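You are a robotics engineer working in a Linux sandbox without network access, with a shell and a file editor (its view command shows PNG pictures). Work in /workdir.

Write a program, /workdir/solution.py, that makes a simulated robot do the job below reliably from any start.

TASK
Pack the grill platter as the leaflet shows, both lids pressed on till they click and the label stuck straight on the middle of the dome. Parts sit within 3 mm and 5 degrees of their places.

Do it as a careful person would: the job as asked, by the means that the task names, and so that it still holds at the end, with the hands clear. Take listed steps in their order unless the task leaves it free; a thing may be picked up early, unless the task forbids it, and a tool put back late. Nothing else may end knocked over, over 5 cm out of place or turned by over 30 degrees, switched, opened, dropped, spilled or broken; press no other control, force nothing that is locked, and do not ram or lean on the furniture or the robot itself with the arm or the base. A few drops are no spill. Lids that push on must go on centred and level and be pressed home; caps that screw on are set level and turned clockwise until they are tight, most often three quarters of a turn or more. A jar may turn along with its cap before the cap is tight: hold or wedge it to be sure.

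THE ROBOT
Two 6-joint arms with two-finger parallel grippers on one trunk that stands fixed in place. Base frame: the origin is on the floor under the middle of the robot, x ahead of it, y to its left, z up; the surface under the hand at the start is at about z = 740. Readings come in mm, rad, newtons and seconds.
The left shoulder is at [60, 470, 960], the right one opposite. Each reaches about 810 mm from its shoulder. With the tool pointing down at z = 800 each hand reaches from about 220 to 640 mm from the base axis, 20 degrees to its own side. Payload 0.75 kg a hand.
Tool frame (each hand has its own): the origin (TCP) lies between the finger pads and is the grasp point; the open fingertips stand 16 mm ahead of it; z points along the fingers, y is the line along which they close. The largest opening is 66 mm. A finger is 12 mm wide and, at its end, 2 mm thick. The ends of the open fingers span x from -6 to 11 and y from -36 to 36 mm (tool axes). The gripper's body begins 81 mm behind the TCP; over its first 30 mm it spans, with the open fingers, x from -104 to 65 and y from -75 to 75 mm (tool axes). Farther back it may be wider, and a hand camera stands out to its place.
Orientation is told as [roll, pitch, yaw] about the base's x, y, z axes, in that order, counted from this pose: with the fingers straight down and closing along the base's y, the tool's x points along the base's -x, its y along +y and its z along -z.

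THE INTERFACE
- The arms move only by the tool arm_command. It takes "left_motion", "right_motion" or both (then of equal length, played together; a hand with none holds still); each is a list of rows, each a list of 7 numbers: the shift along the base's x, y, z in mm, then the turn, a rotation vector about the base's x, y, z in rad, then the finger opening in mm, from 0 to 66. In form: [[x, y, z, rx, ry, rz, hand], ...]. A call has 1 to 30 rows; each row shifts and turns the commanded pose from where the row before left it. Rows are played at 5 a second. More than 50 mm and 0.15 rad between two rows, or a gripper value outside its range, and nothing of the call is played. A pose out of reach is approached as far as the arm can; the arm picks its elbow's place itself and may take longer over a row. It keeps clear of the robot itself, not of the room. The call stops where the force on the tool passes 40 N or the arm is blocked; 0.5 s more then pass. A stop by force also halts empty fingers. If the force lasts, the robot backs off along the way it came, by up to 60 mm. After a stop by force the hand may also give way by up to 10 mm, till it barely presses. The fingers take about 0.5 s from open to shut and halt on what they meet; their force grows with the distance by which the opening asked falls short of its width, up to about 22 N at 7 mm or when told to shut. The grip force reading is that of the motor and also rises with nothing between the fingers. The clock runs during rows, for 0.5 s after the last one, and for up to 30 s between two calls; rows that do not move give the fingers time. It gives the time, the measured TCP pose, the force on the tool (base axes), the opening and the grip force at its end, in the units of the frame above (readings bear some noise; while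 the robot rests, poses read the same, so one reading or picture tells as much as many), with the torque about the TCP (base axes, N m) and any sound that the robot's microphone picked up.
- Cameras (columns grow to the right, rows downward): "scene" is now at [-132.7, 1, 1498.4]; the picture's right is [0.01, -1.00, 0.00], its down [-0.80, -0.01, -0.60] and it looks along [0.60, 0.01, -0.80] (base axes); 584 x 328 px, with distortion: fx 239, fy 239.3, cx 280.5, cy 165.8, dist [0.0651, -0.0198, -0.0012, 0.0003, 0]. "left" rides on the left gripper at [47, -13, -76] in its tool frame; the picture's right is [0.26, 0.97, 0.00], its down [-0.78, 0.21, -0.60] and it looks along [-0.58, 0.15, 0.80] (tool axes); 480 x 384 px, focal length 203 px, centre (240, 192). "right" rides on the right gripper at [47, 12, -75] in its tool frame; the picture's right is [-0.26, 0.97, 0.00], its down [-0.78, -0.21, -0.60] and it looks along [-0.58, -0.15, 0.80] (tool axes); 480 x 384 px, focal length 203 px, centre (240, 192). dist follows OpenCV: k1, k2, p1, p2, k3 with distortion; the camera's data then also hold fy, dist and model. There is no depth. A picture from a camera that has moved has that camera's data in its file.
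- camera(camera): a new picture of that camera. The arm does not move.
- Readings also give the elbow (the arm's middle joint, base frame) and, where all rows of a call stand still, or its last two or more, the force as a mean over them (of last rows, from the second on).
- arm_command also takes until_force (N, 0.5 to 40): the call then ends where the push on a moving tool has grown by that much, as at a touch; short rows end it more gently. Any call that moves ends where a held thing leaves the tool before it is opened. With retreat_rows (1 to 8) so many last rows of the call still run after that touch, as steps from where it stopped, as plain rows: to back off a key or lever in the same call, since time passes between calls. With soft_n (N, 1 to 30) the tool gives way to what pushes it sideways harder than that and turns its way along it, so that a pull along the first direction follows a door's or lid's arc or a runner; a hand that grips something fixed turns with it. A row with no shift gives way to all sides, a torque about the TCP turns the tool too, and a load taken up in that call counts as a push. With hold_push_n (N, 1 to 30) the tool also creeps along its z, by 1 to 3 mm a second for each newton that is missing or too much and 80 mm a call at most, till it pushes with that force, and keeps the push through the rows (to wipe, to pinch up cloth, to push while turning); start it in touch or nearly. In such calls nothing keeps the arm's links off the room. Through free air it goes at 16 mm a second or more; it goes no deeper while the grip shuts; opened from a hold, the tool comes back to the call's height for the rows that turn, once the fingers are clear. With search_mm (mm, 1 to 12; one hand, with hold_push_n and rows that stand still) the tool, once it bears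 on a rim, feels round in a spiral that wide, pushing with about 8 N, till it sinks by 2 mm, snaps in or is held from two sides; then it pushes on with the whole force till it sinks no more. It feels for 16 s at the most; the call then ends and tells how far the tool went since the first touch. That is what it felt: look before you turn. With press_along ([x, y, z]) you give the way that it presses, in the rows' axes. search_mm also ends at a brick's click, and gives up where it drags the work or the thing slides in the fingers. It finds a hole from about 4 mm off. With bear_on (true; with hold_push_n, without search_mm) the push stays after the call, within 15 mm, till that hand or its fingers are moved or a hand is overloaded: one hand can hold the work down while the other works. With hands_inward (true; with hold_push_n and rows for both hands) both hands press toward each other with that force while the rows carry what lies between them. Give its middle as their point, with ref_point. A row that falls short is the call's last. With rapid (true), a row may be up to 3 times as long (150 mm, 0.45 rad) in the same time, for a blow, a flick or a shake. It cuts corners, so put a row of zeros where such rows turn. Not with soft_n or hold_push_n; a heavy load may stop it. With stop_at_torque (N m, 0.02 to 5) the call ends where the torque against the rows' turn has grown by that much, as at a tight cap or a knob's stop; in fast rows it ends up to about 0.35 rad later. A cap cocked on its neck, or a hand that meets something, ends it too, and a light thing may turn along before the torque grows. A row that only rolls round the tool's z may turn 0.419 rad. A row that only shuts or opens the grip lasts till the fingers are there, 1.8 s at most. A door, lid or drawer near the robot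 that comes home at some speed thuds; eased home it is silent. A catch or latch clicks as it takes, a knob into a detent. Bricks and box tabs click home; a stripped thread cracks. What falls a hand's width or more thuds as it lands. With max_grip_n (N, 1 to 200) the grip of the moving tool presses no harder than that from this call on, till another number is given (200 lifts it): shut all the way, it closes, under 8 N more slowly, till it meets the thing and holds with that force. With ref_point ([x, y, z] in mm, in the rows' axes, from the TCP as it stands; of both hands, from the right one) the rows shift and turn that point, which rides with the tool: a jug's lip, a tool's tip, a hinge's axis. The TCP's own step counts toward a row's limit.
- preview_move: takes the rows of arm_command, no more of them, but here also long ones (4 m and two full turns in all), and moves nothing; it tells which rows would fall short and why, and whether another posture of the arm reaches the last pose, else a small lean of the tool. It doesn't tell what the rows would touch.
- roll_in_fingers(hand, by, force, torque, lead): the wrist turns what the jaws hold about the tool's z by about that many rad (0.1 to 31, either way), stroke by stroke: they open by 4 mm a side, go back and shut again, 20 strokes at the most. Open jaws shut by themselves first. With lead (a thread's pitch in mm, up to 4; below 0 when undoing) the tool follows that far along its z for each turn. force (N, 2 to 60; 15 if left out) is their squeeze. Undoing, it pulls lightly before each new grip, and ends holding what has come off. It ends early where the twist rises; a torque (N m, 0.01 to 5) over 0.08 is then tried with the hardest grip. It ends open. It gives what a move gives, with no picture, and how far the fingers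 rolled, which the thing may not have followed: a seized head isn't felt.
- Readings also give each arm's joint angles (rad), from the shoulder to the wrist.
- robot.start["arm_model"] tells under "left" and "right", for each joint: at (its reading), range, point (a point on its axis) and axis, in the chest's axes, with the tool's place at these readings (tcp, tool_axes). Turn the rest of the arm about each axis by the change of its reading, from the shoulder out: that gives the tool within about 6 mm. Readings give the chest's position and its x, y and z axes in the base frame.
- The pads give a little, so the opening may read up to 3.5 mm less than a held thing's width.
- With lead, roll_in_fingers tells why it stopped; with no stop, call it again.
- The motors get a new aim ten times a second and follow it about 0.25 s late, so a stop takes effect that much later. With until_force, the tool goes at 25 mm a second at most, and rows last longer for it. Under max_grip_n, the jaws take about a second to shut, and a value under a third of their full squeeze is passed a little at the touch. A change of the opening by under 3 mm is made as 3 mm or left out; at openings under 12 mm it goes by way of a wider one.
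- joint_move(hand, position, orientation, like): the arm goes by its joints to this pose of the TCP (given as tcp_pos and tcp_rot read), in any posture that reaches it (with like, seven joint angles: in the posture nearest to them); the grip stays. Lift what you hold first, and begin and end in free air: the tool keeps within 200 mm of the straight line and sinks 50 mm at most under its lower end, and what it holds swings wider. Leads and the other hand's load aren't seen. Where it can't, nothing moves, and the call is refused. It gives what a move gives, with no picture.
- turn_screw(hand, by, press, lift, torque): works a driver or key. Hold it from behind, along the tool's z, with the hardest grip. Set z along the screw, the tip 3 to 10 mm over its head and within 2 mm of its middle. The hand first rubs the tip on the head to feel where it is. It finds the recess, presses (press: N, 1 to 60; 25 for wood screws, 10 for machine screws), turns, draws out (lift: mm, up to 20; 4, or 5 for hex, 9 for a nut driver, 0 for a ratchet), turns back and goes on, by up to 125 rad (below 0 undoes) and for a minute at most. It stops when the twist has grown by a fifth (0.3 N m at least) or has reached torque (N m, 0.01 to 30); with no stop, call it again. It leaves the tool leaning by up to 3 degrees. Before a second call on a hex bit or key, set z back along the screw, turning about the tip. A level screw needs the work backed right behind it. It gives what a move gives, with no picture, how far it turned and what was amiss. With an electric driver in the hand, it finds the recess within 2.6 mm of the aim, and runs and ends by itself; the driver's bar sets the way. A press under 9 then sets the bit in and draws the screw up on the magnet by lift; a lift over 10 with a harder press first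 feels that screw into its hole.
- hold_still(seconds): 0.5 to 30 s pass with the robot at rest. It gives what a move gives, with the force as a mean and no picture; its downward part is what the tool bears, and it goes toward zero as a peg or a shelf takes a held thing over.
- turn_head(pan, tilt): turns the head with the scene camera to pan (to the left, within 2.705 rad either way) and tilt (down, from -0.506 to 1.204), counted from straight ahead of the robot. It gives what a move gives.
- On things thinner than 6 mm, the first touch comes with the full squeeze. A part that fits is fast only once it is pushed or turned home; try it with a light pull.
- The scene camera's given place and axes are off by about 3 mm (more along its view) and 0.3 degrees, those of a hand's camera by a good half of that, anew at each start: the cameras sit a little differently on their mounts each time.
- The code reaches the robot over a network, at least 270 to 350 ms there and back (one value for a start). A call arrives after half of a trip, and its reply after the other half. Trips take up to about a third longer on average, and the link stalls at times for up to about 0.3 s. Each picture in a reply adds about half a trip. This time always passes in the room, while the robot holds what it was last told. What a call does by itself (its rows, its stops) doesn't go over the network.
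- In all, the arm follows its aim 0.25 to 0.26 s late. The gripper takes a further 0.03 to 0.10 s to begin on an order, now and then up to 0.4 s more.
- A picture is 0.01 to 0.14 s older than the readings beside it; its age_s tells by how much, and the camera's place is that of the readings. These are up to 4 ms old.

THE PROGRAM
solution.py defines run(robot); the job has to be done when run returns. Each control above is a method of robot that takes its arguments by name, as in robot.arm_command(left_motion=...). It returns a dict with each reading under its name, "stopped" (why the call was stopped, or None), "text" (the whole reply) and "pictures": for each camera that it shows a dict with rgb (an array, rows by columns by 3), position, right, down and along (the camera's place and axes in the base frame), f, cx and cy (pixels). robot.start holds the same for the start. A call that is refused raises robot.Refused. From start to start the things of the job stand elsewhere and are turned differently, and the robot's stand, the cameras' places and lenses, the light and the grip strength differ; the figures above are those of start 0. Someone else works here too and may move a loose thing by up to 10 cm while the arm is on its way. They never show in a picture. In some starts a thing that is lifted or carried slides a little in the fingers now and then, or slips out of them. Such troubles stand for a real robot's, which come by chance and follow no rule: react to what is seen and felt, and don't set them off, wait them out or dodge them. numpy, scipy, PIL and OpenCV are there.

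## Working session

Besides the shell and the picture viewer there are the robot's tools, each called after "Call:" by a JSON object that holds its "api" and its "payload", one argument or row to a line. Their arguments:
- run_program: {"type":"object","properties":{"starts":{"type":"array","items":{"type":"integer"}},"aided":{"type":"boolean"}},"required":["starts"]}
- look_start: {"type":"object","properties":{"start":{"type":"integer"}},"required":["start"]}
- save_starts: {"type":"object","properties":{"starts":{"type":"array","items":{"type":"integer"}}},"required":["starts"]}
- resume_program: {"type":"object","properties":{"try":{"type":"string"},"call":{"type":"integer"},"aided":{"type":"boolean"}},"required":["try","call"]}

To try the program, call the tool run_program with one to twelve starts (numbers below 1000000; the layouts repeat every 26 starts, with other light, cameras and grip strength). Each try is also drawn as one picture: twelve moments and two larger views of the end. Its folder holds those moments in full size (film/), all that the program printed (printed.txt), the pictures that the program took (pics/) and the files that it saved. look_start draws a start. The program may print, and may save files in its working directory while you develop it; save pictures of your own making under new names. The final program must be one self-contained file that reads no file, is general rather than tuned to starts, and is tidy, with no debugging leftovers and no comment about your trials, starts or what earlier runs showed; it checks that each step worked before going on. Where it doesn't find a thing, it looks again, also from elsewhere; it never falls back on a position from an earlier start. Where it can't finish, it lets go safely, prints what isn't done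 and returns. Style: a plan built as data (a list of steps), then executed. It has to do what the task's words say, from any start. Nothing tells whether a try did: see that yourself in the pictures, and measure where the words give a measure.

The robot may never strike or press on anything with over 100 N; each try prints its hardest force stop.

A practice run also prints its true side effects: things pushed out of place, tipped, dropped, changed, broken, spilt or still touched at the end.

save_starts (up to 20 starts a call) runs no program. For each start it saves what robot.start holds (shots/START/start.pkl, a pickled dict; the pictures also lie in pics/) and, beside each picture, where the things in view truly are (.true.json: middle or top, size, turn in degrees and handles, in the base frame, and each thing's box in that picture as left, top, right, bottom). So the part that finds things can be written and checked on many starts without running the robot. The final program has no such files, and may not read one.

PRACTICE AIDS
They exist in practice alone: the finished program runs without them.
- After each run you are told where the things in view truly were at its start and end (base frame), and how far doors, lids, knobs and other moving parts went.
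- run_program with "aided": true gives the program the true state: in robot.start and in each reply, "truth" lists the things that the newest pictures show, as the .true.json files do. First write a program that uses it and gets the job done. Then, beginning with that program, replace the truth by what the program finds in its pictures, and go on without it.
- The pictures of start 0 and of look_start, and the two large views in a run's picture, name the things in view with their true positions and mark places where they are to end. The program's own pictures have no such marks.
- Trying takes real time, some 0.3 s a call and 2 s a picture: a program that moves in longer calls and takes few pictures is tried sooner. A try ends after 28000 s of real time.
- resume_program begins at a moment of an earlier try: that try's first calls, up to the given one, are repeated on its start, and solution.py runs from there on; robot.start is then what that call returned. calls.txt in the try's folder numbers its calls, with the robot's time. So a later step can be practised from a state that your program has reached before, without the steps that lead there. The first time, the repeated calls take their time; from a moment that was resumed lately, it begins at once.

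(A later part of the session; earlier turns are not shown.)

```bash
cd /workdir; cat src/a_geom.py src/b_arm.py src/c_things.py
```

```text
import itertools
import math

import cv2
import numpy as np
from scipy.spatial.transform import Rotation

TABLE = 740.0
UP = np.array([0.0, 0.0, 1.0])
POINTING_DOWN = np.diag([-1.0, 1.0, -1.0])


class Trouble(Exception):
    """A step did not work out."""


# ---------------------------------------------------------------- geometry

def rot_x(a):
    c, s = math.cos(a), math.sin(a)
    return np.array([[1, 0, 0], [0, c, -s], [0, s, c]])


def rot_y(a):
    c, s = math.cos(a), math.sin(a)
    return np.array([[c, 0, s], [0, 1, 0], [-s, 0, c]])


def rot_z(a):
    c, s = math.cos(a), math.sin(a)
    return np.array([[c, -s, 0], [s, c, 0], [0, 0, 1]])


def exp_rot(w):
    return Rotation.from_rotvec(w).as_matrix()


def log_rot(R):
    return Rotation.from_matrix(R).as_rotvec()


def frame(p=(0, 0, 0), R=None):
    T = np.eye(4)
    T[:3, 3] = p
    if R is not None:
        T[:3, :3] = R
    return T


def inv(T):
    return frame(-T[:3, :3].T @ T[:3, 3], T[:3, :3].T)


def apply(T, P):
    return np.asarray(P, float) @ T[:3, :3].T + T[:3, 3]


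def shifted(T, d):
    return frame(T[:3, 3] + d, T[:3, :3])


def nudged(T, d):
    """T shifted by d[:3] and turned about its own origin by d[3:]."""
    return frame(T[:3, 3] + d[:3], exp_rot(d[3:]) @ T[:3, :3])


def gap_between(A, B):
    """The shift and turn that take A to B."""
    return np.r_[B[:3, 3] - A[:3, 3], log_rot(B[:3, :3] @ A[:3, :3].T)]


def yaw_of(T):
    return math.atan2(T[1, 0], T[0, 0])


def tilt_of(T):
    return math.acos(min(1.0, abs(T[2, 2])))


def level(T):
    return frame(T[:3, 3], rot_z(yaw_of(T)))


def bearing(start, end):
    return math.atan2(end[1] - start[1], end[0] - start[0])


def hinged(point, R):
    """A turn about a point."""
    return frame(point, R) @ frame(-np.asarray(point, float))


def wrap(a, period=2 * math.pi):
    return (a + period / 2) % period - period / 2


def norm(v):
    return float(np.linalg.norm(v))


def leaning(heading, tilt):
    """Tool axes: fingers down, leaning forward by tilt toward heading, the camera trailing."""
    return rot_z(heading) @ rot_y(-tilt) @ POINTING_DOWN


def outline(a, b, r, z, step=4.0):
    """Points and outward normals round a rectangle of half sides a, b and corner radius r."""
    points, normals = [], []
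    corners = np.array([(1, 1), (-1, 1), (-1, -1), (1, -1), (1, 1)]) * [a - r, b - r]
    for k in range(4):
        n = int(r * math.pi / 2 / step) + 1
        for t in (np.arange(n) + 0.5) / n:
            d = np.array([math.cos((k + t) * math.pi / 2), math.sin((k + t) * math.pi / 2)])
            points.append(corners[k] + r * d)
            normals.append(d)
        d = np.array([math.cos((k + 1) * math.pi / 2), math.sin((k + 1) * math.pi / 2)])
        n = int(norm(corners[k + 1] - corners[k]) / step)
        for t in (np.arange(n) + 0.5) / max(n, 1):
            points.append(corners[k] + (corners[k + 1] - corners[k]) * t + r * d)
            normals.append(d)
    return np.c_[points, np.full(len(points), z)], np.c_[normals, np.zeros(len(points))]


def beyond_outline(x, y, a, b, r):
    """How far points lie outside that rectangle."""
    u, v = np.abs(x) - a + r, np.abs(y) - b + r
    return np.hypot(np.maximum(u, 0), np.maximum(v, 0)) + np.minimum(np.maximum(u, v), 0) - r


def lathe(*profile):
    """Vertices of a round body given as (radius, height) pairs."""
    return np.vstack([outline(r, r, r, z, r / 8)[0] for r, z in profile])


def box(x0, x1, y0, y1, z0, z1):
    return np.array([(x, y, z) for x in (x0, x1) for y in (y0, y1) for z in (z0, z1)], float)


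# ---------------------------------------------------------------- kinematics

class Chain:
    """One arm's links, measured from the robot's arm model."""

    def __init__(self, model, chest):
        point, at = np.array(model["point"]), model["at"]
        self.side = 1 if point[1][1] > 0 else -1
        self.shoulder = point[1] + np.round(chest)
        upper = point[3] - point[1]
        self.upper = norm(upper)
        outward = rot_z(-self.side * at[0])[:, 0]
        self.crank = math.atan2(upper @ outward, upper[2]) - at[1]
        self.fore = norm(point[5] - point[3])
        self.hand = norm(np.array(model["tcp"]) - point[5])
        self.limits = np.delete(np.array(model["range"]), 2, 0)

    def links(self, q):
        """The tool's frame, and a point on each joint's axis with its direction."""
        s = self.side
        waist = rot_z(-s * q[0])
        elbow = self.shoulder + waist @ rot_y(q[1] + self.crank)[:, 2] * self.upper
        fore = waist @ rot_y(q[1] + q[2] - math.pi / 2)
        wrist = elbow + fore[:, 0] * self.fore
        rolled = fore @ rot_x(-s * q[3])
        hand = rolled @ rot_y(q[4])
        tool = frame(wrist + hand[:, 0] * self.hand, hand @ rot_x(-s * q[5]) @ rot_y(math.pi / 2))
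        points = np.array([self.shoulder, self.shoulder, elbow, wrist, wrist, wrist])
        axes = np.array([-s * UP, waist[:, 1], waist[:, 1], -s * fore[:, 0], rolled[:, 1], -s * hand[:, 0]])
        return tool, points, axes

    def tool(self, q):
        return self.links(q)[0]

    def jacobian(self, q, at):
        _, points, axes = self.links(q)
        return np.c_[np.cross(axes, at - points), axes].T

    def stretch(self, T):
        """How far the wrist is from the shoulder, as a share of the arm's length."""
        return norm(T[:3, 3] - T[:3, 2] * self.hand - self.shoulder) / (self.upper + self.fore)

    def postures(self, T):
        """The joint angles for a tool frame, with the wrist bent to either side; none if it is too far."""
        s, a, b = self.side, self.upper, self.fore
        w = T[:3, 3] - T[:3, 2] * self.hand - self.shoulder
        d = norm(w)
        if not 30 < d < a + b - 0.01:
            return []
        heading, rise = math.atan2(w[1], w[0]), math.asin(w[2] / d)
        q1 = math.pi / 2 - rise - math.acos((a * a + d * d - b * b) / (2 * a * d)) - self.crank
        dip = math.acos((b * b + d * d - a * a) / (2 * b * d)) - rise
        M = (rot_z(heading) @ rot_y(dip)).T @ T[:3, :3] @ rot_y(-math.pi / 2)
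        return [np.array([-s * heading, q1, dip + math.pi / 2 - q1,
                          -s * math.atan2(k * M[1, 0], -k * M[2, 0]),
                          k * math.acos(np.clip(M[0, 0], -1, 1)),
                          -s * math.atan2(k * M[0, 1], k * M[0, 2])]) for k in (1, -1)]

    def solve(self, T, near=None):
        """The posture next to a given one, or else the one that rolls the forearm least; None if there is none."""
        if near is None:
            return min(self.postures(T), key=lambda q: abs(q[3]), default=None)
        return min((near + wrap(q - near) for q in self.postures(T)), key=lambda q: np.abs(q - near).sum(), default=None)

    def leeway(self, q):
        """How far each joint is from the nearer end of its range."""
        return np.minimum(q - self.limits[:, 0], self.limits[:, 1] - q)


# ---------------------------------------------------------------- the arms

class Link:
    """The robot's controls, with its newest readings and a count of the clicks it has heard."""

    def __init__(self, robot):
        self.robot = robot
        self.readings = robot.start
        self.clicks = 0

    def call(self, control, **arguments):
        reply = getattr(self.robot, control)(**arguments)
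        if "t" in reply:
            self.readings = reply
        heard = [line for line in reply["text"].lower().splitlines() if line.startswith("heard")]
        self.clicks += sum("click" in line or "snap" in line for line in heard)
        return reply

    def picture(self, camera):
        return self.call("camera", camera=camera)["pictures"][camera]


class Arm:
    """Drives one arm in joint space, allowing for the sag and the friction of its soft joints."""

    def __init__(self, link, name, belief):
        start = link.robot.start
        self.link, self.name, self.belief = link, name, belief
        self.chain = Chain(start["arm_model"][name], start["chest position"])
        self.opening = 66.0
        self.held = self.took_at = None
        self.learnt = np.zeros((6, 2))
        self.doubt = np.tile(np.eye(2) * 0.003 ** 2, (6, 1, 1))
        self.read()
        self.forget_aim()
        along_lens = np.array([[start["pictures"][name][k][i] for k in ("right", "down", "along")] for i in range(3)])
        u, _, vt = np.linalg.svd(along_lens)
        self.lens = inv(self.chain.tool(self.q)) @ frame(start["pictures"][name]["position"], u @ vt)
        self.offset = belief.add(np.radians([1.0, 1.0, 1.0, 2.5, 2.5, 4.0]))
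        self.wobble = belief.add(WOBBLE)
        self.mount = belief.add([2.0, 2.0, 2.5, 0.004, 0.004, 0.004])
        self.seen_at = self.q

    def reading(self, what):
        return np.array(self.link.readings[f"{self.name}_{what}"], float)

    def read(self):
        rough = np.delete(self.reading("joint angles"), 2)
        axes = Rotation.from_euler("xyz", self.reading("tcp_rot")).as_matrix() @ POINTING_DOWN
        fine = self.chain.solve(frame(self.reading("tcp_pos"), axes), rough)
        self.q = fine if fine is not None and np.abs(fine - rough).max() < 0.03 else rough
        self.gap = float(self.reading("finger_gap"))

    def give(self, q):
        """How far each joint's aim has to lead it: a part for its weight and a part for its friction."""
        tool, points, axes = self.chain.links(q)
        lever = np.cross(tool[:3, 3] - 110 * tool[:3, 2] - points, axes)[:, 2] / 1000
        sag = -lever * [0, 0.048, 0.028, 0, 0, 0]
        play = np.array([0.0035, 0.0055, 0.006, 0.003, 0.004, 0.003]) + np.abs(lever) * [0, 0.022, 0, 0, 0, 0]
        return sag + self.learnt[:, 0], np.maximum(play + self.learnt[:, 1], 0.001)

    def learn(self, short, way, travel):
        """Mends the two parts of the give by how far the joints fell short, coming from the given sides."""
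        self.doubt[:, 0, 0] += 0.0006 ** 2 + (0.005 * min(travel, 1)) ** 2
        self.doubt[:, 1, 1] += 0.0002 ** 2 + (0.001 * min(travel, 1)) ** 2
        for j in np.nonzero(way)[0]:
            h = np.array([1, way[j]])
            spread = h @ self.doubt[j] @ h + (0.003 if j else 0.0015) ** 2
            gain = self.doubt[j] @ h / spread
            self.learnt[j] += gain * np.clip(short[j], -3 * math.sqrt(spread), 3 * math.sqrt(spread))
            self.doubt[j] -= np.outer(gain, gain) * spread

    def forget_aim(self):
        """After a stop the robot's command is not known: take it to be where the arm is."""
        self.learnt[:, 0] = 0
        self.doubt[:, 0, :] = self.doubt[:, :, 0] = 0
        self.doubt[:, 0, 0] = 0.015 ** 2
        self.aim = self.q + self.give(self.q)[0]

    def error(self, q):
        """What the joints truly stand at beyond their readings q."""
        x = self.belief.x
        return x[self.offset] + x[self.wobble] * fading(q - self.seen_at)

    @property
    def pose(self):
        return self.chain.tool(self.q + self.error(self.q))

    @property
    def camera(self):
        return self.pose @ nudged(self.lens, self.belief.x[self.mount])

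    def joints_for(self, T, near=None):
        q = self.chain.solve(T, near)
        if q is None:
            raise Trouble(f"the {self.name} hand can't reach {np.round(T[:3, 3])}")
        return q - self.error(q - self.belief.x[self.offset])

    def rows_between(self, a, b, pace):
        count = 1
        while True:
            poses = [self.chain.tool(a + (b - a) * k / count) for k in range(count + 1)]
            rows = [gap_between(p, n) for p, n in zip(poses, poses[1:])]
            over = max(max(norm(r[:3]) / pace, norm(r[3:]) / min(0.13, pace / 250)) for r in rows)
            if over <= 1:
                return rows
            count = max(count + 1, int(count * over))

    def send(self, rows, **options):
        rows = [[float(v) for v in row] + [float(self.opening)] for row in rows]
        for k in range(0, len(rows), 30):
            reply = self.link.call("arm_command", **{f"{self.name}_motion": rows[k:k + 30]}, **options)
            self.read()
            if reply["stopped"] or "out of reach" in reply["text"]:
                self.forget_aim()
                return reply["stopped"] or "out of reach"
        return None

    def aim_at(self, aim, pace=45):
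        rows, self.aim = self.rows_between(self.aim, aim, pace), aim
        return rows

    def load(self, q, point, force):
        """The joints' torques with which a point of the tool bears straight down."""
        return self.chain.jacobian(q, apply(self.chain.tool(q), point))[:3].T @ UP * -force / 1000

    def drive(self, path, pace=40, push=0.0):
        """Takes the joint readings through the given angles, and ends with no joint urged on."""
        start = at = self.q
        rows, way = [], np.zeros(6)
        for q in np.clip(path, *(self.chain.limits + [0.02, -0.02]).T):
            sag, play = self.give(q)
            moves = np.abs(q - at) > 0.001
            slack = (np.where(moves, np.sign(q - at), way) - way) * play
            if np.abs(slack).max() > 0.01 and np.abs(q - at).max() > 0.015:
                rows += self.aim_at(self.aim + 0.8 * slack)
            way, at = np.where(moves, np.sign(q - at), way), np.where(moves, q, at)
            rows += self.aim_at(at + sag + way * play + self.load(q, TIP, push) / JOINT_STIFFNESS, pace)
        rows += [np.zeros(6)] * 4 + self.aim_at(at + sag)
        stop = self.send(rows)
        if stop:
            raise Trouble(f"the {self.name} arm was stopped: {stop}")
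        if not push:
            self.learn(at - self.q, way, norm(at - start))

    def swing_to(self, q):
        """Lets the robot move the joints itself, as rows can't lead the wrist through its straight posture."""
        aim = q + self.give(q)[0]
        T = self.chain.tool(aim)
        angles = Rotation.from_matrix(T[:3, :3] @ POINTING_DOWN).as_euler("xyz")
        reply = self.link.call("joint_move", hand=self.name, position=T[:3, 3].tolist(), orientation=angles.tolist(),
                               like=np.insert(aim, 2, 0).tolist())
        self.read()
        self.aim = aim
        if reply["stopped"] or np.abs(self.q - q).max() > 0.2:
            self.forget_aim()
            raise Trouble(f"the {self.name} arm didn't get its wrist round")

    def follow(self, path, pace):
        """Drives along a path in free air, which may bend the wrist over to its other side."""
        while path:
            straight = np.abs(np.array(path)[:, 4]) < 0.2
            if path[-1][4] * self.q[4] > 0 or not straight.any():
                return self.drive(path, pace)
            first, last = np.nonzero(straight)[0][[0, -1]]
            if first:
                self.drive(path[:first], pace)
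            self.swing_to(path[min(last + 1, len(path) - 1)])
            path = path[last + 2:]

    def line_to(self, *targets, pace=30, push=0.0):
        """Moves the tool along straight lines through the given frames."""
        path, T, q = [], self.pose, self.q
        for target in targets:
            d = gap_between(T, target)
            count = int(max(norm(d[:3]) / pace, norm(d[3:]) * 250 / pace)) + 1
            for k in range(1, count + 1):
                q = self.joints_for(nudged(T, d * k / count), q)
                path.append(q)
            T = target
        self.drive(path, pace * 1.5 if pace < 30 else 45, push)

    def ease_to(self, T, point=(0, 0, 0), stiffness=40.0):
        """A short, exact move of a point of the tool.

        A heavy joint lands less surely than the wrist does, so the wrist takes over its part
        where that costs only a slight lean.
        """
        at = apply(self.pose, point)
        weights = np.r_[1, 1, 1, np.full(3, stiffness)]
        wanted = weights * np.r_[apply(T, point) - at, gap_between(self.pose, T)[3:]]
        J = weights[:, None] * self.chain.jacobian(self.q + self.error(self.q), at)
        scatter = 0.002 * np.linalg.norm(J[:3, :3], axis=0)
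        choices = []
        for heavy in itertools.product((0, 1), repeat=3):
            used = J * np.r_[heavy, 1, 1, 1]
            step = np.linalg.solve(used.T @ used + 30 * np.eye(6), used.T @ wanted)
            choices.append((norm(J @ step - wanted) ** 2 + norm(heavy * scatter) ** 2, heavy, step))
        self.drive([self.q + min(choices)[2]])

    def miss(self, T, point=(0, 0, 0)):
        return apply(T, point) - apply(self.pose, point)

    def settle_at(self, T, point=(0, 0, 0), within=1.0, height=1.5, tries=4, stiffness=40.0):
        """Eases a point of the tool to its place; gives the distance that is left sideways."""
        for _ in range(tries):
            d = self.miss(T, point)
            if norm(d[:2]) < within and abs(d[2]) < height:
                break
            self.ease_to(shifted(T, -UP * d[2] * (abs(d[2]) < height)), point, stiffness)
        return norm(self.miss(T, point)[:2])

    def press(self, T, point, force):
        """Bears straight down with a point of the tool, giving each joint just its share of the load."""
        q = self.joints_for(T, self.q)
        torque = self.load(q, point, force)
        sag, play = self.give(q)
        lead = torque / JOINT_STIFFNESS + play * np.tanh(torque / 1.5)
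        return self.send(self.aim_at(q + sag + lead, 5) + [np.zeros(6)] * 3)

    def grip(self, opening, force=None, rows=1):
        self.opening = float(np.clip(opening, 0, 66))
        self.send([np.zeros(6)] * rows, **({} if force is None else {"max_grip_n": force}))


JOINT_STIFFNESS = np.array([170, 170, 270, 140, 140, 140])
WOBBLE = np.radians([0.15, 0.2, 0.25, 0.35, 0.35, 0.4])


def fading(joint_travel):
    """How much of the joints' passing error is left after they have travelled so far."""
    return math.exp(-norm(joint_travel) / 0.8)


class Belief:
    """A Gaussian over the arms' errors and the places of the things."""

    def __init__(self):
        self.x = np.zeros(0)
        self.cov = np.zeros((0, 0))

    def add(self, spread):
        part = slice(len(self.x), len(self.x) + len(spread))
        self.x = np.r_[self.x, np.zeros(len(spread))]
        self.cov = np.pad(self.cov, (0, len(spread)))
        self.reset(part, spread)
        return part

    def reset(self, part, spread):
        self.x[part] = 0
        self.cov[part, :] = self.cov[:, part] = 0
        self.cov[part, part] = np.diag(np.square(spread))

    def loosen(self, part, spread, keep=1.0):
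        self.x[part] *= keep
        self.cov[part, :] *= keep
        self.cov[:, part] *= keep
        self.cov[part, part] += np.diag(np.square(spread))

    def share(self, indices, spread):
        """Allows for one error that all of the given numbers have in common."""
        self.cov[np.ix_(indices, indices)] += spread ** 2

    def spread(self, part):
        return np.sqrt(np.diag(self.cov)[part])


# ---------------------------------------------------------------- the things

def sausage_body():
    rings = []
    for x, r in ((10, 11.5), (30, 11.2), (43, 10.8), (48, 9.7), (51.5, 7.2), (55.3, 1.5)):
        ring = outline(r, r, r, 0, r / 4)[0]
        rings += [np.c_[np.full(len(ring), k * x), ring[:, 0], ring[:, 1] + 11.3] for k in (1, -1)]
    return np.vstack(rings)


TRAY_FLOOR, RING_RIM, SLOT_RIM = 3.6, 6.0, 9.2
PLAIN_POCKETS = [(-104, 70), (-104, -70), (104, 0)]
CHEESE_POCKETS = [(-104, 0), (104, 70), (104, -70)]
ROUND_POCKETS = PLAIN_POCKETS + CHEESE_POCKETS
LONG_POCKETS = [(0, y) for y in (86.5, -86.5, 50.7, -50.7)]
LEAFLET = {"plain patty": PLAIN_POCKETS, "cheese patty": CHEESE_POCKETS, "sausage": LONG_POCKETS,
           "butter cup": [(0, 0)]}
FOOD = tuple(LEAFLET)
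MEATS = FOOD[:3]


def tray_walls():
    """Edges of the tray's upright faces, which look darker than its level ones.

    Gives points, the way each face looks, and +1 where the face rises from the edge, -1 where it hangs.
    """
    walls = [((0, 0), 147.3, 107.2, 8, 2.8, -1, 1), ((0, 0), 152.1, 112.1, 9, 25.4, -1, -1)]
    for centre, inner in [(c, 28) for c in ROUND_POCKETS] + [((0, 0), 22.5)]:
        outer = inner + 4.4
        walls += [(centre, inner, inner, inner, TRAY_FLOOR, -1, 1), (centre, inner, inner, inner, 7.4, -1, -1),
                  (centre, outer, outer, outer, 8.1, 1, -1), (centre, outer, outer, outer, TRAY_FLOOR, 1, 1)]
    for centre in LONG_POCKETS:
        walls += [(centre, 58.1, 13.4, 5, TRAY_FLOOR, -1, 1), (centre, 58.6, 14.1, 5, 10, -1, -1)]
    parts = []
    for centre, a, b, r, z, facing, rises in walls:
        points, normals = outline(a, b, r, z, 5)
        parts.append(np.c_[points + [*centre, 0], normals * facing, np.full(len(points), rises)])
    parts = np.vstack(parts)
    return parts[:, :3], parts[:, 3:6], parts[:, 6]


TRAY_WALLS = tray_walls()
PATTY = lathe((23, 0), (24.8, 3), (25.6, 8.5), (25, 14), (23.3, 17.5))
CHEESE = box(-16.6, 16.6, -16.6, 16.6, 17.5, 19.5) @ rot_z(0.35).T

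DOME_TOP = 45.0
DOME_SEAT = frame((0, 0, 18.5))
LID_SEAT = frame((0, 0, 24))
RIB_TOPS = [box(x - 11, x + 11, -39.1, 39.1, 59.3, 59.3) for x in (-100.2, 100.2)]
RIBS = [np.vstack([top, box(x - 12, x + 12, -40, 40, 44, 44)]) for top, x in zip(RIB_TOPS, (-100.2, 100.2))]
LABEL_ON_FEEDER = frame((0, -52.8, 75))
LABEL_PAPER, LABEL_BAND = box(-42.5, 42.5, -35, 20.5, 0, 0.1), box(-42.5, 42.5, 20.5, 35, 0, 0.1)

# Each kind: its convex body (origin under its middle) and the colour that sets it off.
KINDS = {
    "tray": (np.vstack([outline(159.8, 119.6, 20, 23.7, 3)[0], outline(159.8, 119.6, 20, 19, 3)[0],
                        outline(156, 116, 17, 26, 3)[0], outline(149, 109, 10, 0, 3)[0]]), "dark"),
    "plain patty": (PATTY, "red"),
    "cheese patty": (np.vstack([PATTY, CHEESE]), "red"),
    "sausage": (sausage_body(), "red"),
    "butter cup": (lathe((20, 0), (24.5, 31), (24.5, 32)), "yellow"),
    "cup lid": (lathe((27.6, 0), (27.7, 10), (27, 11)), "green"),
    "feeder": (box(-58.8, 58.8, -54.2, 54.2, 0, 71.7), "dark"),
    "dome": (np.vstack([outline(166.3, 125, 22, 0)[0], outline(143, 102.8, 12, 42.3)[0], DOME_TOP * UP]), "clear"),
    "label": (box(-42.5, 42.5, -35, 35, 0, 0.1), "white"),
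    "patty board": (box(-130, 130, -95, 95, 0, 8), "light"),
    "sausage board": (box(-145, 145, -45, 45, 0, 8), "light"),
}

# The room that each kind takes, as rounded blocks: middle x, y, half sides, corner radius, top, wall if hollow.
BLOCKS = {
    "tray": [(0, 0, 150, 110, 10, TRAY_FLOOR, 0), (0, 0, 160, 120, 20, 26, 9)],
    "plain patty": [(0, 0, 26, 26, 26, 18, 0)],
    "cheese patty": [(0, 0, 26, 26, 26, 20, 0)],
    "sausage": [(0, 0, 55, 12, 12, 15, 0), (0, 0, 51, 8, 8, 23, 0)],
    "butter cup": [(0, 0, 24.5, 24.5, 24.5, 32, 0)],
    "cup lid": [(0, 0, 28, 28, 28, 11, 0)],
    "feeder": [(0, -4, 60, 60, 0, 75, 0)],
    "label": [(0, 0, 43, 36, 0, 1, 0)],
    "dome": [(0, 0, 165, 125, 22, 22, 0), (0, 0, 153, 113, 15, DOME_TOP, 0),
             (-100, 0, 12, 40, 2, 62, 0), (100, 0, 12, 40, 2, 62, 0)],
    "patty board": [(0, 0, 130, 95, 0, 8, 0)],
    "sausage board": [(0, 0, 145, 45, 0, 8, 0)],
}
BUTTER, LID_TOP = lathe((22.3, 31)), lathe((27.4, 10.7))

TIP = np.array([3.0, 0.0, 16.0])

# A finger, as two convex pieces, when shut; and its three edges that stand out in the hand's picture.
FINGER = (np.array([[9, 0, 16], [-3, 0, 16], [8, 2, 16], [-2, 2, 16], [-26, 4, -53], [-30, 30, -75],
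                    [16, 0, -40], [18, 24, -40]], float),
          np.array([[26, 18, -42], [24, 4, -40], [34, 7, -56], [30, 24, -50], [-21, 6, -56], [-15, 5, -78],
                    [32, 6, -73], [20, 28, -73], [-30, 30, -78]], float))
FINGER_EDGES = (((-1.8, 0.2, 16.1), (-21.7, 5.6, -40.1), 24), ((-1, 0.1, 16.7), (7, 0.2, 16.9), 6),
                ((8.2, 2.8, 16.0), (14.6, 15.6, -14.8), 16))

# The rest of the hand: the fingers' rail, a rear housing and the motor as x, y and z ranges, and the camera.
HAND_BOXES = ((-20, 20, -75, 75, -103, -81), (-104, -28, -28, 28, -140, -103), (-32, 32, -36, 36, -215, -103))
HAND_CAMERA = np.array([(x, y, z) for x, z in ((55, -70), (65, -84), (50, -98), (38, -82)) for y in (-25, -8, 8, 25)])


def hand_shell():
    points = [HAND_CAMERA]
    for ranges in HAND_BOXES:
        low, high = np.array(ranges[::2]), np.array(ranges[1::2])
        grid = np.array(list(itertools.product(*(np.linspace(a, b, (b - a) // 24 + 2) for a, b in zip(low, high)))))
        points.append(grid[((grid == low) | (grid == high)).any(1)])
    return np.vstack(points)


HAND_SHELL = hand_shell()


def finger_shell(gap):
    return np.array([(x, side * (gap / 2 + y), 16 - back) for back in (0, 4, 8, 13, 19, 27, 38, 52, 68)
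                     for x in (-3 - back / 3, 3, 9 + back / 8 + max(0, back - 40) * 0.6)
                     for y in (0, 2 + back * 0.39) for side in (1, -1)])


def room_around(points, blocks):
    """Each point's distance from the nearest block, or from the table."""
    x, y, yaw, a, b, r, top, wall = blocks.T
    dx, dy = points[:, :1] - x, points[:, 1:2] - y
    beside = beyond_outline(dx * np.cos(yaw) + dy * np.sin(yaw), dy * np.cos(yaw) - dx * np.sin(yaw), a, b, r)
    beside = np.where(wall > 0, np.maximum(beside, -beside - wall), beside)
    above = points[:, 2:] - top
    room = np.where((beside > 0) & (above > 0), np.hypot(beside, above), np.maximum(beside, above))
    return np.minimum(room.min(1, initial=1000), points[:, 2] - TABLE)


RESTING = np.array([1, 1, 0.02, 0.0002, 0.0002, 0.012])


class Thing:
    """Something on the table or in a hand; its frame is kept in the axes of whatever carries it."""

    def __init__(self, kind, belief):
        self.kind, self.belief = kind, belief
        self.body, self.colour = KINDS[kind]
        self.part = belief.add(np.ones(6))
        self.base = self.holder = self.origin = self.fixed_to = self.sight = None
        self.lost = self.veiled = False
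        self.flat_from = -math.inf

    def put(self, T, spread, holder=None, about=None):
        self.base, self.holder, self.lost = T, holder, False
        self.belief.reset(self.part, np.full(6, 1e-5))
        self.unsettle(spread, about)

    def unsettle(self, spread, about=None):
        """Allows that the thing has shifted and turned: in its own axes, or if held, in those of the fingers."""
        if about is None:
            about = self.local[:3, 3] if self.holder is None else TIP
        lever = np.eye(6)
        lever[:3, 3:] = np.cross(self.local[:3, 3] - about, np.eye(3))
        if self.holder is None:
            lever = lever @ np.kron(np.eye(2), rot_z(yaw_of(self.local)))
        self.belief.cov[self.part, self.part] += lever @ np.diag(np.square(spread)) @ lever.T

    def fix_to(self, other, seat):
        self.part, self.base, self.holder, self.fixed_to = other.part, other.base @ seat, None, other

    @property
    def local(self):
        return nudged(self.base, self.belief.x[self.part])

    @property
    def pose(self):
        return self.local if self.holder is None else self.holder.pose @ self.local

    @property
    def place(self):
        return self.pose[:3, 3]

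    def blocks(self):
        T = self.pose
        return [(*apply(T, [x, y, 0])[:2], yaw_of(T), a, b, r, T[2, 3] + top, wall)
                for x, y, a, b, r, top, wall in BLOCKS[self.kind]]
```

```bash
cd /workdir; cat src/f_world.py src/g_grasps.py
```

```text
# ---------------------------------------------------------------- the world

HEAD_TURNS = ((0.15, 0.85), (0.45, 0.8), (-0.2, 0.8))
NARROW, WIDE, WIDEST = (7, 4, 2.5, 2), (12, 7, 4, 2.5, 2), (30, 20, 12, 7, 4, 2.5, 2)


def lose(thing, how):
    (thing.fixed_to or thing).lost = True
    return Trouble(f"the {thing.kind} {how}")


def aimed(eye, target):
    """The tool's frame with which a hand's camera, from the eye, has the target below the fingertips."""
    dip = math.atan2(eye[2] - target[2], norm(eye[:2] - target[:2]))
    R = leaning(bearing(eye, target), math.pi / 2 - dip - 0.35)
    return frame(eye - R @ [47, 0, -76], R)


class World:
    """The robot and what it knows of the things around it."""

    def __init__(self, robot):
        self.link, self.belief = Link(robot), Belief()
        self.left, self.right = (Arm(self.link, name, self.belief) for name in ("left", "right"))
        self.arms = (self.left, self.right)
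        self.things = []
        for arm in self.arms:
            fit = Fit(arm, View(robot.start["pictures"][arm.name], arm.camera), [])
            fit.refine([None], (14, 9, 5, 3, 2))
            fit.keep()

    def all(self, kind):
        return [thing for thing in self.things if thing.kind == kind]

    def the(self, kind):
        if not self.all(kind):
            raise Trouble(f"no {kind} is in sight")
        return self.all(kind)[0]

    def nearest_arm(self, thing):
        return min(self.arms, key=lambda arm: norm(thing.place - arm.chain.shoulder))

    def other(self, arm):
        return self.right if arm is self.left else self.left

    def contents(self):
        """Whatever lies in or on the tray."""
        return [thing for tray in self.all("tray") for thing in self.things
                if thing is not tray and thing.holder is None and not thing.lost
                and (np.abs(apply(inv(tray.pose), thing.place)[:2]) < [150, 110]).all()]

    def unsettle_tray(self, spread):
        """Allows that the tray has been nudged, with all that is in it."""
        parts = {thing.part.start for thing in self.contents() + [self.the("tray")]}
        for axis in (0, 1):
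            self.belief.share([part + axis for part in parts], spread)
        for thing in self.contents() + [self.the("tray")]:
            thing.unsettle(RESTING * spread * 0.3)

    def blocks(self, *without):
        return np.array([block for thing in self.things if thing.holder is None and thing not in without
                         for block in thing.blocks()]).reshape(-1, 8)

    # ---- looking

    def view_from(self, arm):
        picture = self.link.picture(arm.name)
        for each in self.arms:
            each.read()
            keep = fading(each.q - each.seen_at)
            self.belief.loosen(each.wobble, WOBBLE * math.sqrt(1 - keep ** 2) + 1e-5, keep)
            each.seen_at = each.q
        view = View(picture, arm.camera)
        for piece in finger_pieces(arm.gap):
            view.cover(view.hidden, apply(arm.pose, piece))
        view.hidden = grown(view.hidden, 3)
        view.hidden |= arm_mask(view, self.other(arm))
        return view

    def look(self, arm, spans=WIDE):
        """Takes a picture with a hand's camera and brings the belief into line with it."""
        return self.fit_to(arm, self.view_from(arm), spans)

    def subjects(self):
        """The things to be looked for in a picture; under the dome they show otherwise than in the open."""
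        for tray, dome in zip(self.all("tray"), self.all("dome")):
            covered = norm(dome.place[:2] - tray.place[:2]) < 60
            tray.colour, dome.colour = ("shade", "light") if covered else ("dark", "clear")
            for thing in self.contents() + [tray]:
                thing.veiled = covered and thing.kind not in ("dome", "label")
        return [thing for thing in self.things if "board" not in thing.kind and not thing.lost]

    def fit_to(self, arm, view, spans):
        subjects = self.subjects()
        fit = Fit(arm, view, subjects)
        fit.refine(subjects, spans)
        amiss = [thing for thing in subjects if fit.denies(thing)]
        if amiss:
            fit.undo()
            fit.refine([thing for thing in subjects if thing not in amiss], spans)
        fit.keep()
        return fit

    def take_bearings(self, arm):
        """A hand's first look at the tray. Its camera may point degrees off, so the fit is begun from several sides."""
        fit = Fit(arm, self.view_from(arm), self.subjects())
        for wrist_error in itertools.product((0, -0.08, 0.08), repeat=2):
            self.belief.x[arm.offset][3:5] += wrist_error
            fit.refine(fit.things, WIDEST)
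            if fit.agrees(self.the("tray"), share=0.65):
                return fit.keep()
            fit.undo()
        raise lose(self.the("tray"), "isn't where it should be")

    def look_among(self, arm, thing, guesses, spread, spans=WIDE):
        """Looks for a thing at several frames, and keeps the one that the picture bears out best."""
        view, belief, tried = self.view_from(arm), self.belief, []
        x, cov = belief.x, belief.cov
        for T in guesses:
            belief.x, belief.cov = x.copy(), cov.copy()
            thing.put(T, spread)
            fit = self.fit_to(arm, view, spans)
            agreeing, looked = fit.support.get(thing, (0, 0))
            tried.append((agreeing / (looked + 10), fit, T, belief.x, belief.cov))
        _, fit, thing.base, belief.x, belief.cov = max(tried, key=lambda guess: guess[0])
        return fit

    def look_at(self, arm, target, distance=240, spans=WIDE):
        self.face(arm, target, distance)
        return self.look(arm, spans)

    def face(self, arm, target, distance):
        """Brings a hand's camera to that distance from a point, on its own arm's side."""
        back = rot_z(bearing(target, arm.chain.shoulder))[:, 0]
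        for slope in np.radians([65, 55, 45, 35, 25]):
            T = aimed(target + distance * (back * math.cos(slope) + UP * math.sin(slope)), target)
            if strain(arm, T, -math.pi) < 3:
                break
        self.travel(arm, T)

    # ---- finding

    def wanting(self):
        return [kind for kind, count in COUNTS.items() if sum(not thing.lost for thing in self.all(kind)) < count]

    def look_round(self, pan, tilt):
        self.link.call("turn_head", pan=pan, tilt=tilt)
        view = View(self.link.picture("scene"))
        for arm in self.arms:
            view.hidden |= arm_mask(view, arm)
        self.take_stock(Search(view), everything=True)

    def survey(self):
        """Finds whatever is not known or has been moved: with the head's camera, then with the hands'."""
        if any(arm.held for arm in self.arms):
            self.look_round(*HEAD_TURNS[0])
            if not self.wanting():
                return
        for arm in self.arms:
            self.rest(arm)
        for turn in HEAD_TURNS:
            self.look_round(*turn)
            if not self.wanting():
                return
        for arm in self.arms:
            for y in (0, 220, 440):
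                if self.wanting() and not arm.held:
                    self.look_at(arm, np.array([480, y * arm.chain.side, TABLE]), 330)
                    self.take_stock(Search(self.view_from(arm)))
            self.rest(arm)
        if set(self.wanting()) - {"patty board", "sausage board"}:
            raise Trouble("not found: " + ", ".join(self.wanting()))

    def take_stock(self, search, everything=False):
        """Pairs what a search finds with the things known, and takes up what is new, was lost or lies elsewhere."""
        errors, news, contents = [], [], self.contents()
        for kind, count in COUNTS.items():
            known = self.all(kind)
            if known and ("board" in kind or all(thing.holder for thing in known)):
                continue
            found, astray = [place[1:] for place in search.places(kind)], []
            for thing in known:
                if thing.holder is None:
                    nearest = min(found, key=lambda place: norm(thing.place[:2] - place[:2]), default=None)
                    if not thing.lost and nearest and norm(thing.place[:2] - nearest[:2]) < 24:
                        found.remove(nearest)
                        errors.append(thing.place[:2] - nearest[:2])
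                    elif thing.lost or (everything and thing not in contents and search.shows(thing.place)):
                        astray.append(thing)
            for thing in sorted(astray, key=lambda thing: not thing.lost)[:len(found)]:
                nearest = min(found, key=lambda place: norm(thing.place[:2] - place[:2]))
                found.remove(nearest)
                news.append((thing, nearest))
            news += [(Thing(kind, self.belief), place) for place in found[:count - len(known)]]
        shift = np.median(errors, 0) if len(errors) > 2 else np.zeros(2)
        for thing, (x, y, yaw) in news:
            self.settle(thing, np.array([x, y]) + shift, yaw, search.view.pose[:3, 3])
        if len(errors) <= 2:
            for axis in (0, 1):
                self.belief.share([thing.part.start + axis for thing, _ in news], 7.0)

    def settle(self, thing, middle, yaw, eye):
        """Takes a thing to rest at a place, on whatever lies there; one that has moved is due for a closer look."""
        new, height = thing.base is None, TABLE
        for support in self.things:
            if support.kind in ("tray", "patty board", "sausage board") and thing.kind in FOOD + ("cup lid",):
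                _, _, a, b, r, top, _ = BLOCKS[support.kind][0]
                if beyond_outline(*apply(inv(support.pose), [*middle, 0])[:2], a, b, r) < 0:
                    height = TABLE + top
        if thing.kind == "dome" and any(norm(tray.place[:2] - middle) < 60 for tray in self.all("tray")):
            height += DOME_SEAT[2, 3]
        if thing.kind == "tray":
            yaw = wrap(yaw + math.pi / 2, math.pi) - math.pi / 2
        elif thing.kind.endswith("patty"):
            yaw = yaw_of((self.all("patty board") + [self.left])[0].pose if new else thing.pose)
        T = frame([*middle, height], rot_z(yaw))
        if thing.kind == "tray" and not new:
            for inside, moved in [(inside, T @ inv(thing.pose) @ inside.pose) for inside in self.contents()]:
                inside.put(moved, RESTING * [5, 5, 1, 1, 1, 2])
        thing.put(T, RESTING * [4, 4, 1, 1, 1, 4])
        if not new and thing.kind in GRIPS:
            thing.sight = (eye - T[:3, 3]) / (eye[2] - height)
        if new:
            self.things.append(thing)
        if thing.kind == "feeder":
            if new:
                self.things.append(Thing("label", self.belief))
            if self.the("label").origin is None:
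                self.the("label").put(T @ LABEL_ON_FEEDER, [6, 6, 0.5, 0.01, 0.01, 0.06])

    # ---- getting about

    def shell(self, arm, gap):
        """Points on the hand and on what it holds, in the tool's frame."""
        parts = [HAND_SHELL, finger_shell(gap)]
        if arm.held:
            parts.append(apply(arm.held.local, arm.held.body[::max(1, len(arm.held.body) // 60)]))
        return np.vstack(parts)

    def travel(self, arm, T, room=25.0, pace=40, posture=None):
        """Takes the tool to a frame in free air, by the joints, rising over whatever is in the way."""
        goal = arm.joints_for(T, posture)
        if arm.chain.leeway(goal).min() < 0.02:
            raise Trouble(f"the {arm.name} arm's joints don't allow {np.round(T[:3, 3])}")
        count = int(np.abs(goal - arm.q).max() / 0.06) + 2
        path = [arm.q + (goal - arm.q) * k / count for k in range(count + 1)]
        shell, blocks = self.shell(arm, max(arm.gap, arm.opening)), self.blocks()
        poses = [arm.chain.tool(q + arm.error(q)) for q in path]
        ends = [min(room, room_around(apply(poses[k], shell), blocks).min()) for k in (0, -1)]
        lifts = np.zeros(count + 1)
        for k in range(1, count):
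            needed = min(room, ends[0] + 12 * k, ends[1] + 12 * (count - k))
            while room_around(apply(poses[k], shell) + UP * lifts[k], blocks).min() < needed - 1:
                lifts[k] += 5
        apart = np.abs(np.subtract.outer(np.arange(count + 1), np.arange(count + 1)))
        lifts = np.maximum(0, (lifts - 6 * np.maximum(apart - 1, 0)).max(1) * lifts.any())
        lifts[-1] = 0
        for k in np.nonzero(lifts)[0]:
            rise = np.linalg.lstsq(arm.chain.jacobian(path[k], poses[k][:3, 3])[:, 1:3][:3], UP, rcond=None)[0]
            raised = arm.chain.solve(shifted(arm.chain.tool(path[k]), UP * lifts[k]), path[k])
            near = raised is not None and np.abs(raised - path[k]).max() < 0.6
            path[k] = raised if near else path[k] + np.r_[0, np.clip(rise * lifts[k], -0.3, 0.3), 0, 0, 0]
        arm.follow(path[1:], pace)

    def rest(self, arm):
        """Takes an arm out of the way of the other one and of the head's camera."""
        side = arm.chain.side
        T = frame((270, 470 * side, 1060), leaning(-0.2 * side, 0.3))
        if norm(arm.miss(T)) > 60:
            self.travel(arm, T, 40)

    def rise(self, arm, by, pace=15):
        """Lifts the fingertips straight up; at the end of the arm's reach the hand leans to get there."""
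        T = shifted(arm.pose, UP * by)
        if arm.chain.stretch(T) < 0.985:
            return arm.line_to(T, pace=pace)
        lean = exp_rot(-0.03 * rot_z(bearing(arm.chain.shoulder, T[:3, 3]))[:, 1])
        for _ in range(20):
            if arm.chain.stretch(T) > 0.97:
                T = hinged(apply(T, TIP), lean) @ T
        arm.drive([arm.joints_for(T, arm.q)], pace)


# ---------------------------------------------------------------- choosing grasps

class Grip:
    """How a kind is taken: its width, the opening before, the squeeze, the height of the contact
    and of the lowest fingertip, the turn that leaves it looking the same, and the ways to come at it."""

    def __init__(self, width, opening, force, level, low, period, headings=range(0, 360, 10), rolls=(0,), asides=(0,),
                 release=9):
        self.width, self.opening, self.force, self.release = width, opening, force, release
        self.level, self.low, self.period = level, low, period
        self.headings = np.radians(headings)
        tilts = TILTS if len(headings) > 2 else np.r_[TILTS, -TILTS[1:]]
        self.stances = sorted(itertools.product(tilts, np.radians(rolls), asides), key=self.awkwardness)

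    @staticmethod
    def awkwardness(stance):
        return (stance[0] / 0.4) ** 2 + (stance[1] / 0.12) ** 2

    def frame(self, heading, stance, rim):
        """The tool's frame in the thing's, with the fingertips over any rim that stands round it."""
        tilt, roll, aside = stance
        R = rot_x(roll) @ leaning(0, tilt)
        drop = 6 * abs(R[2, 0]) + self.width / 2 * abs(R[2, 1])
        depth = max(1.0 if roll else 2.0, (self.level - self.low - drop) / -R[2, 2])
        lowest = self.level - drop + depth * R[2, 2]
        contact = np.array([0, aside, self.level + max(0, rim + 1.2 - lowest)])
        return frame(R=rot_z(heading)) @ frame(contact - R @ [3, 0, 16 - depth], R)


TILTS = np.radians([0, 8, 15, 21, 27, 32, 37, 41, 44, 47])
GRIPS = {
    "plain patty": Grip(51.5, 66, 4.5, 13, 6.5, math.pi / 2),
    "cheese patty": Grip(51.5, 66, 4.5, 13, 6.5, math.pi / 2),
    "sausage": Grip(24, 39, 4.5, 11, 6.0, math.pi, (0, 180), (0, -7, 7, -14, 14, -20, 20)),
    "butter cup": Grip(49, 66, 4.5, 29, 17, 0),
    "cup lid": Grip(56, 66, 6.0, 8, 2.5, 0),
    "dome": Grip(24, 56, 15.0, 56, 47.5, math.pi, (90, 270), asides=(-100, 100), release=20),
}
NO_WAY = 1000.0


def strain(arm, T, least_bend=0.22):
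    """How ill a tool frame suits an arm. For work the wrist stays bent downward, clear of its straight posture."""
    stretch = max(arm.chain.stretch(T), arm.chain.stretch(shifted(T, 70 * UP)))
    q = arm.chain.solve(T) if stretch < 0.975 else None
    if q is None or arm.chain.leeway(q).min() < 0.045 or q[4] < least_bend:
        return NO_WAY
    cramped = (np.maximum(0, 1 - arm.chain.leeway(q) / 0.25) ** 2).sum()
    return (max(0, stretch - 0.9) / 0.05) ** 2 + 3 * cramped + (q[5] / 2.5) ** 4 + 3 * max(0, 0.5 - abs(q[4]))


def crowding(T, gap, blocks):
    """How near the hand comes to other things."""
    fingers = room_around(apply(T, finger_shell(gap)), blocks).min()
    body = room_around(apply(T, HAND_SHELL), blocks).min()
    if fingers < -0.5 or body < 5:
        return NO_WAY
    return max(0, 1 - fingers / 4) * 4 + max(0, 1 - body / 18) * 6


def rim_around(world, thing, T):
    """The height of the pocket's rim that stands round a thing at that frame, if any."""
    x, y, z = apply(inv(world.the("tray").pose), T[:3, 3])
    if abs(x) > 150 or abs(y) > 110 or z > TRAY_FLOOR + 3:
        return -10.0
    return SLOT_RIM if thing.kind == "sausage" else RING_RIM


class Leg:
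    """One carry: an arm, its grasp, and the turn about the upright with which the thing is set down."""

    def __init__(self, cost=NO_WAY, arm=None, grasp=None, turn=0.0):
        self.cost, self.arm, self.grasp, self.turn = cost, arm, grasp, turn


def best_leg(world, arm, thing, source, goal):
    """The easiest way for one arm to take a thing from one frame to another."""
    grip = GRIPS[thing.kind]
    if max(norm(T[:2, 3] - arm.chain.shoulder[:2]) for T in (source, goal)) > 735:
        return Leg()
    source = frame(source[:3, 3], rot_z(yaw_of(source)))
    blocks, rim = world.blocks(thing), rim_around(world, thing, source)
    turns = np.arange(0, 6.28, grip.period or math.radians(10))
    best = Leg()
    for stance in grip.stances:
        lean = grip.awkwardness(stance)
        if lean >= best.cost:
            break
        costs = {}

        def cost_at(end, heading):
            key = (end is goal, round(math.degrees(heading)) % 360)
            if key not in costs:
                T = end @ grip.frame(heading, stance, rim)
                cost = strain(arm, T)
                if lean + cost < best.cost:
                    cost += crowding(T, grip.width + 7 if end is goal else grip.opening, blocks)
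                costs[key] = cost
            return costs[key]

        for heading in grip.headings:
            if lean + cost_at(source, heading) < best.cost:
                for turn in turns:
                    turned = wrap(yaw_of(goal) + turn - yaw_of(source))
                    cost = lean + cost_at(source, heading) + cost_at(goal, heading + turn) + 0.5 * abs(turned)
                    cost += 2.0 * bool(turn and thing.kind.endswith("patty"))
                    if cost < best.cost:
                        best = Leg(cost, arm, grip.frame(heading, stance, rim), turn)
    return best


def waysides(world, thing):
    """Free, level places where a thing may be set down for the other hand, the most suitable first."""
    radius = 62 if thing.kind == "sausage" else 40
    rim = np.vstack([outline(r, r, r, 0, 10)[0] for r in (radius, radius / 2, 1)])
    blocks = world.blocks(thing)
    tray = world.the("tray").pose
    nearest = min((apply(board.pose, board.body)[:, 0].min() for board in world.things if "board" in board.kind),
                  default=tray[0, 3] - 150)
    places = [(np.array([x, y, z]), fuss) for x in np.arange(nearest + 40, tray[0, 3] + 80, 15)
              for y in range(-180, 181, 15) for z, fuss in ((TABLE + 8, 0), (TABLE, 60 if GRIPS[thing.kind].period else 0))]
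    if thing.kind.endswith("patty"):
        places += [(apply(tray, [*pocket, TRAY_FLOOR]), 25) for pocket in ROUND_POCKETS]
    found = []
    for place, fuss in places:
        far = max(norm(place[:2] - arm.chain.shoulder[:2]) for arm in world.arms)
        in_pocket = fuss == 25
        if far < 715 and room_around(place + rim * (0.6 if in_pocket else 1) + UP * 6, blocks).min() > 4:
            if room_around(place + rim * 0.7, blocks).max() < 1:
                found.append((max(far, 600) + fuss + 0.1 * norm(place - thing.place), place))
    chosen = []
    for _, place in sorted(found, key=lambda pair: pair[0]):
        if len(chosen) < 6 and all(norm(place - other) > 35 for other in chosen):
            chosen.append(place)
    return chosen


def next_leg(world, thing, goal):
    """The cost of the way to a goal, its first carry, and the frame at which that ends if it is a wayside."""
    direct = min((best_leg(world, arm, thing, thing.pose, goal) for arm in world.arms), key=lambda leg: leg.cost)
    best = (direct.cost, direct, None)
    if direct.cost > 9:
        giver = world.nearest_arm(thing)
        for place in waysides(world, thing):
            stop = frame(place, goal[:3, :3])
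            first = best_leg(world, giver, thing, thing.pose, stop)
            if first.cost < best[0]:
                cost = first.cost + min(best_leg(world, arm, thing, stop, goal).cost for arm in world.arms) + 4
                best = min(best, (cost, first, stop), key=lambda way: way[0])
            if best[0] < 12:
                break
    return best


def touching(world, spots, *without, spins=(0,)):
    """How the shut fingertips best come down on some spots: the cost, the arm, and its frame at the first."""
    blocks, best = world.blocks(*without), (NO_WAY, None, None)
    for tilt, spin, arm in itertools.product(np.r_[TILTS, 0.87, 0.92], np.radians(spins), world.arms):
        for aside in np.radians(np.arange(-40, 41, 8)):
            R = leaning(bearing(arm.chain.shoulder, spots[0]) + aside, tilt) @ rot_z(spin)
            frames = [frame(spot + UP * (6 * abs(R[2, 0]) + 2 * abs(R[2, 1])) - R @ TIP, R) for spot in spots]
            cost = (tilt / 0.4) ** 2 + 0.3 * abs(aside) + 0.3 * abs(spin)
            if cost < best[0]:
                cost += max(strain(arm, T) for T in frames)
            if cost < best[0]:
                cost += max(crowding(shifted(T, 2 * UP), 0, blocks) for T in frames)
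            if cost < best[0]:
                best = (cost, arm, frames[0])
    return best


def best_drag(world, thing, goal):
    """How a fingertip best draws a thing to where a hand can take it: the cost, the arm, its frame and the shift."""
    blocks, foot = world.blocks(thing), thing.body[thing.body[:, 2] == 0] + 7.5 * UP
    top = thing.place + UP * thing.body[:, 2].max()
    room = min(7, room_around(thing.place + foot, blocks).min()) - 0.5
    shifts = [length * rot_z(heading)[:, 0] for heading in np.radians(np.arange(120, 241, 20)) for length in (50, 90)]
    shifts = [shift for shift in shifts if all(
        room_around(thing.place + foot + shift * t, blocks).min() > room for t in np.linspace(0, 1, 8))]
    takes = [min(best_leg(world, arm, thing, shifted(thing.pose, shift), goal).cost for arm in world.arms)
             for shift in shifts]
    best = (NO_WAY, None, None, None)
    for take, shift in sorted(zip(takes, shifts), key=lambda pair: pair[0])[:4]:
        spots = [top + shift * (7 / norm(shift) + t) for t in (0, 0.5, 1)]
        cost, arm, T = touching(world, spots, thing, spins=range(-90, 91, 30))
        best = min(best, (0.5 * cost + take, arm, T, shift), key=lambda way: way[0])
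    return best
```

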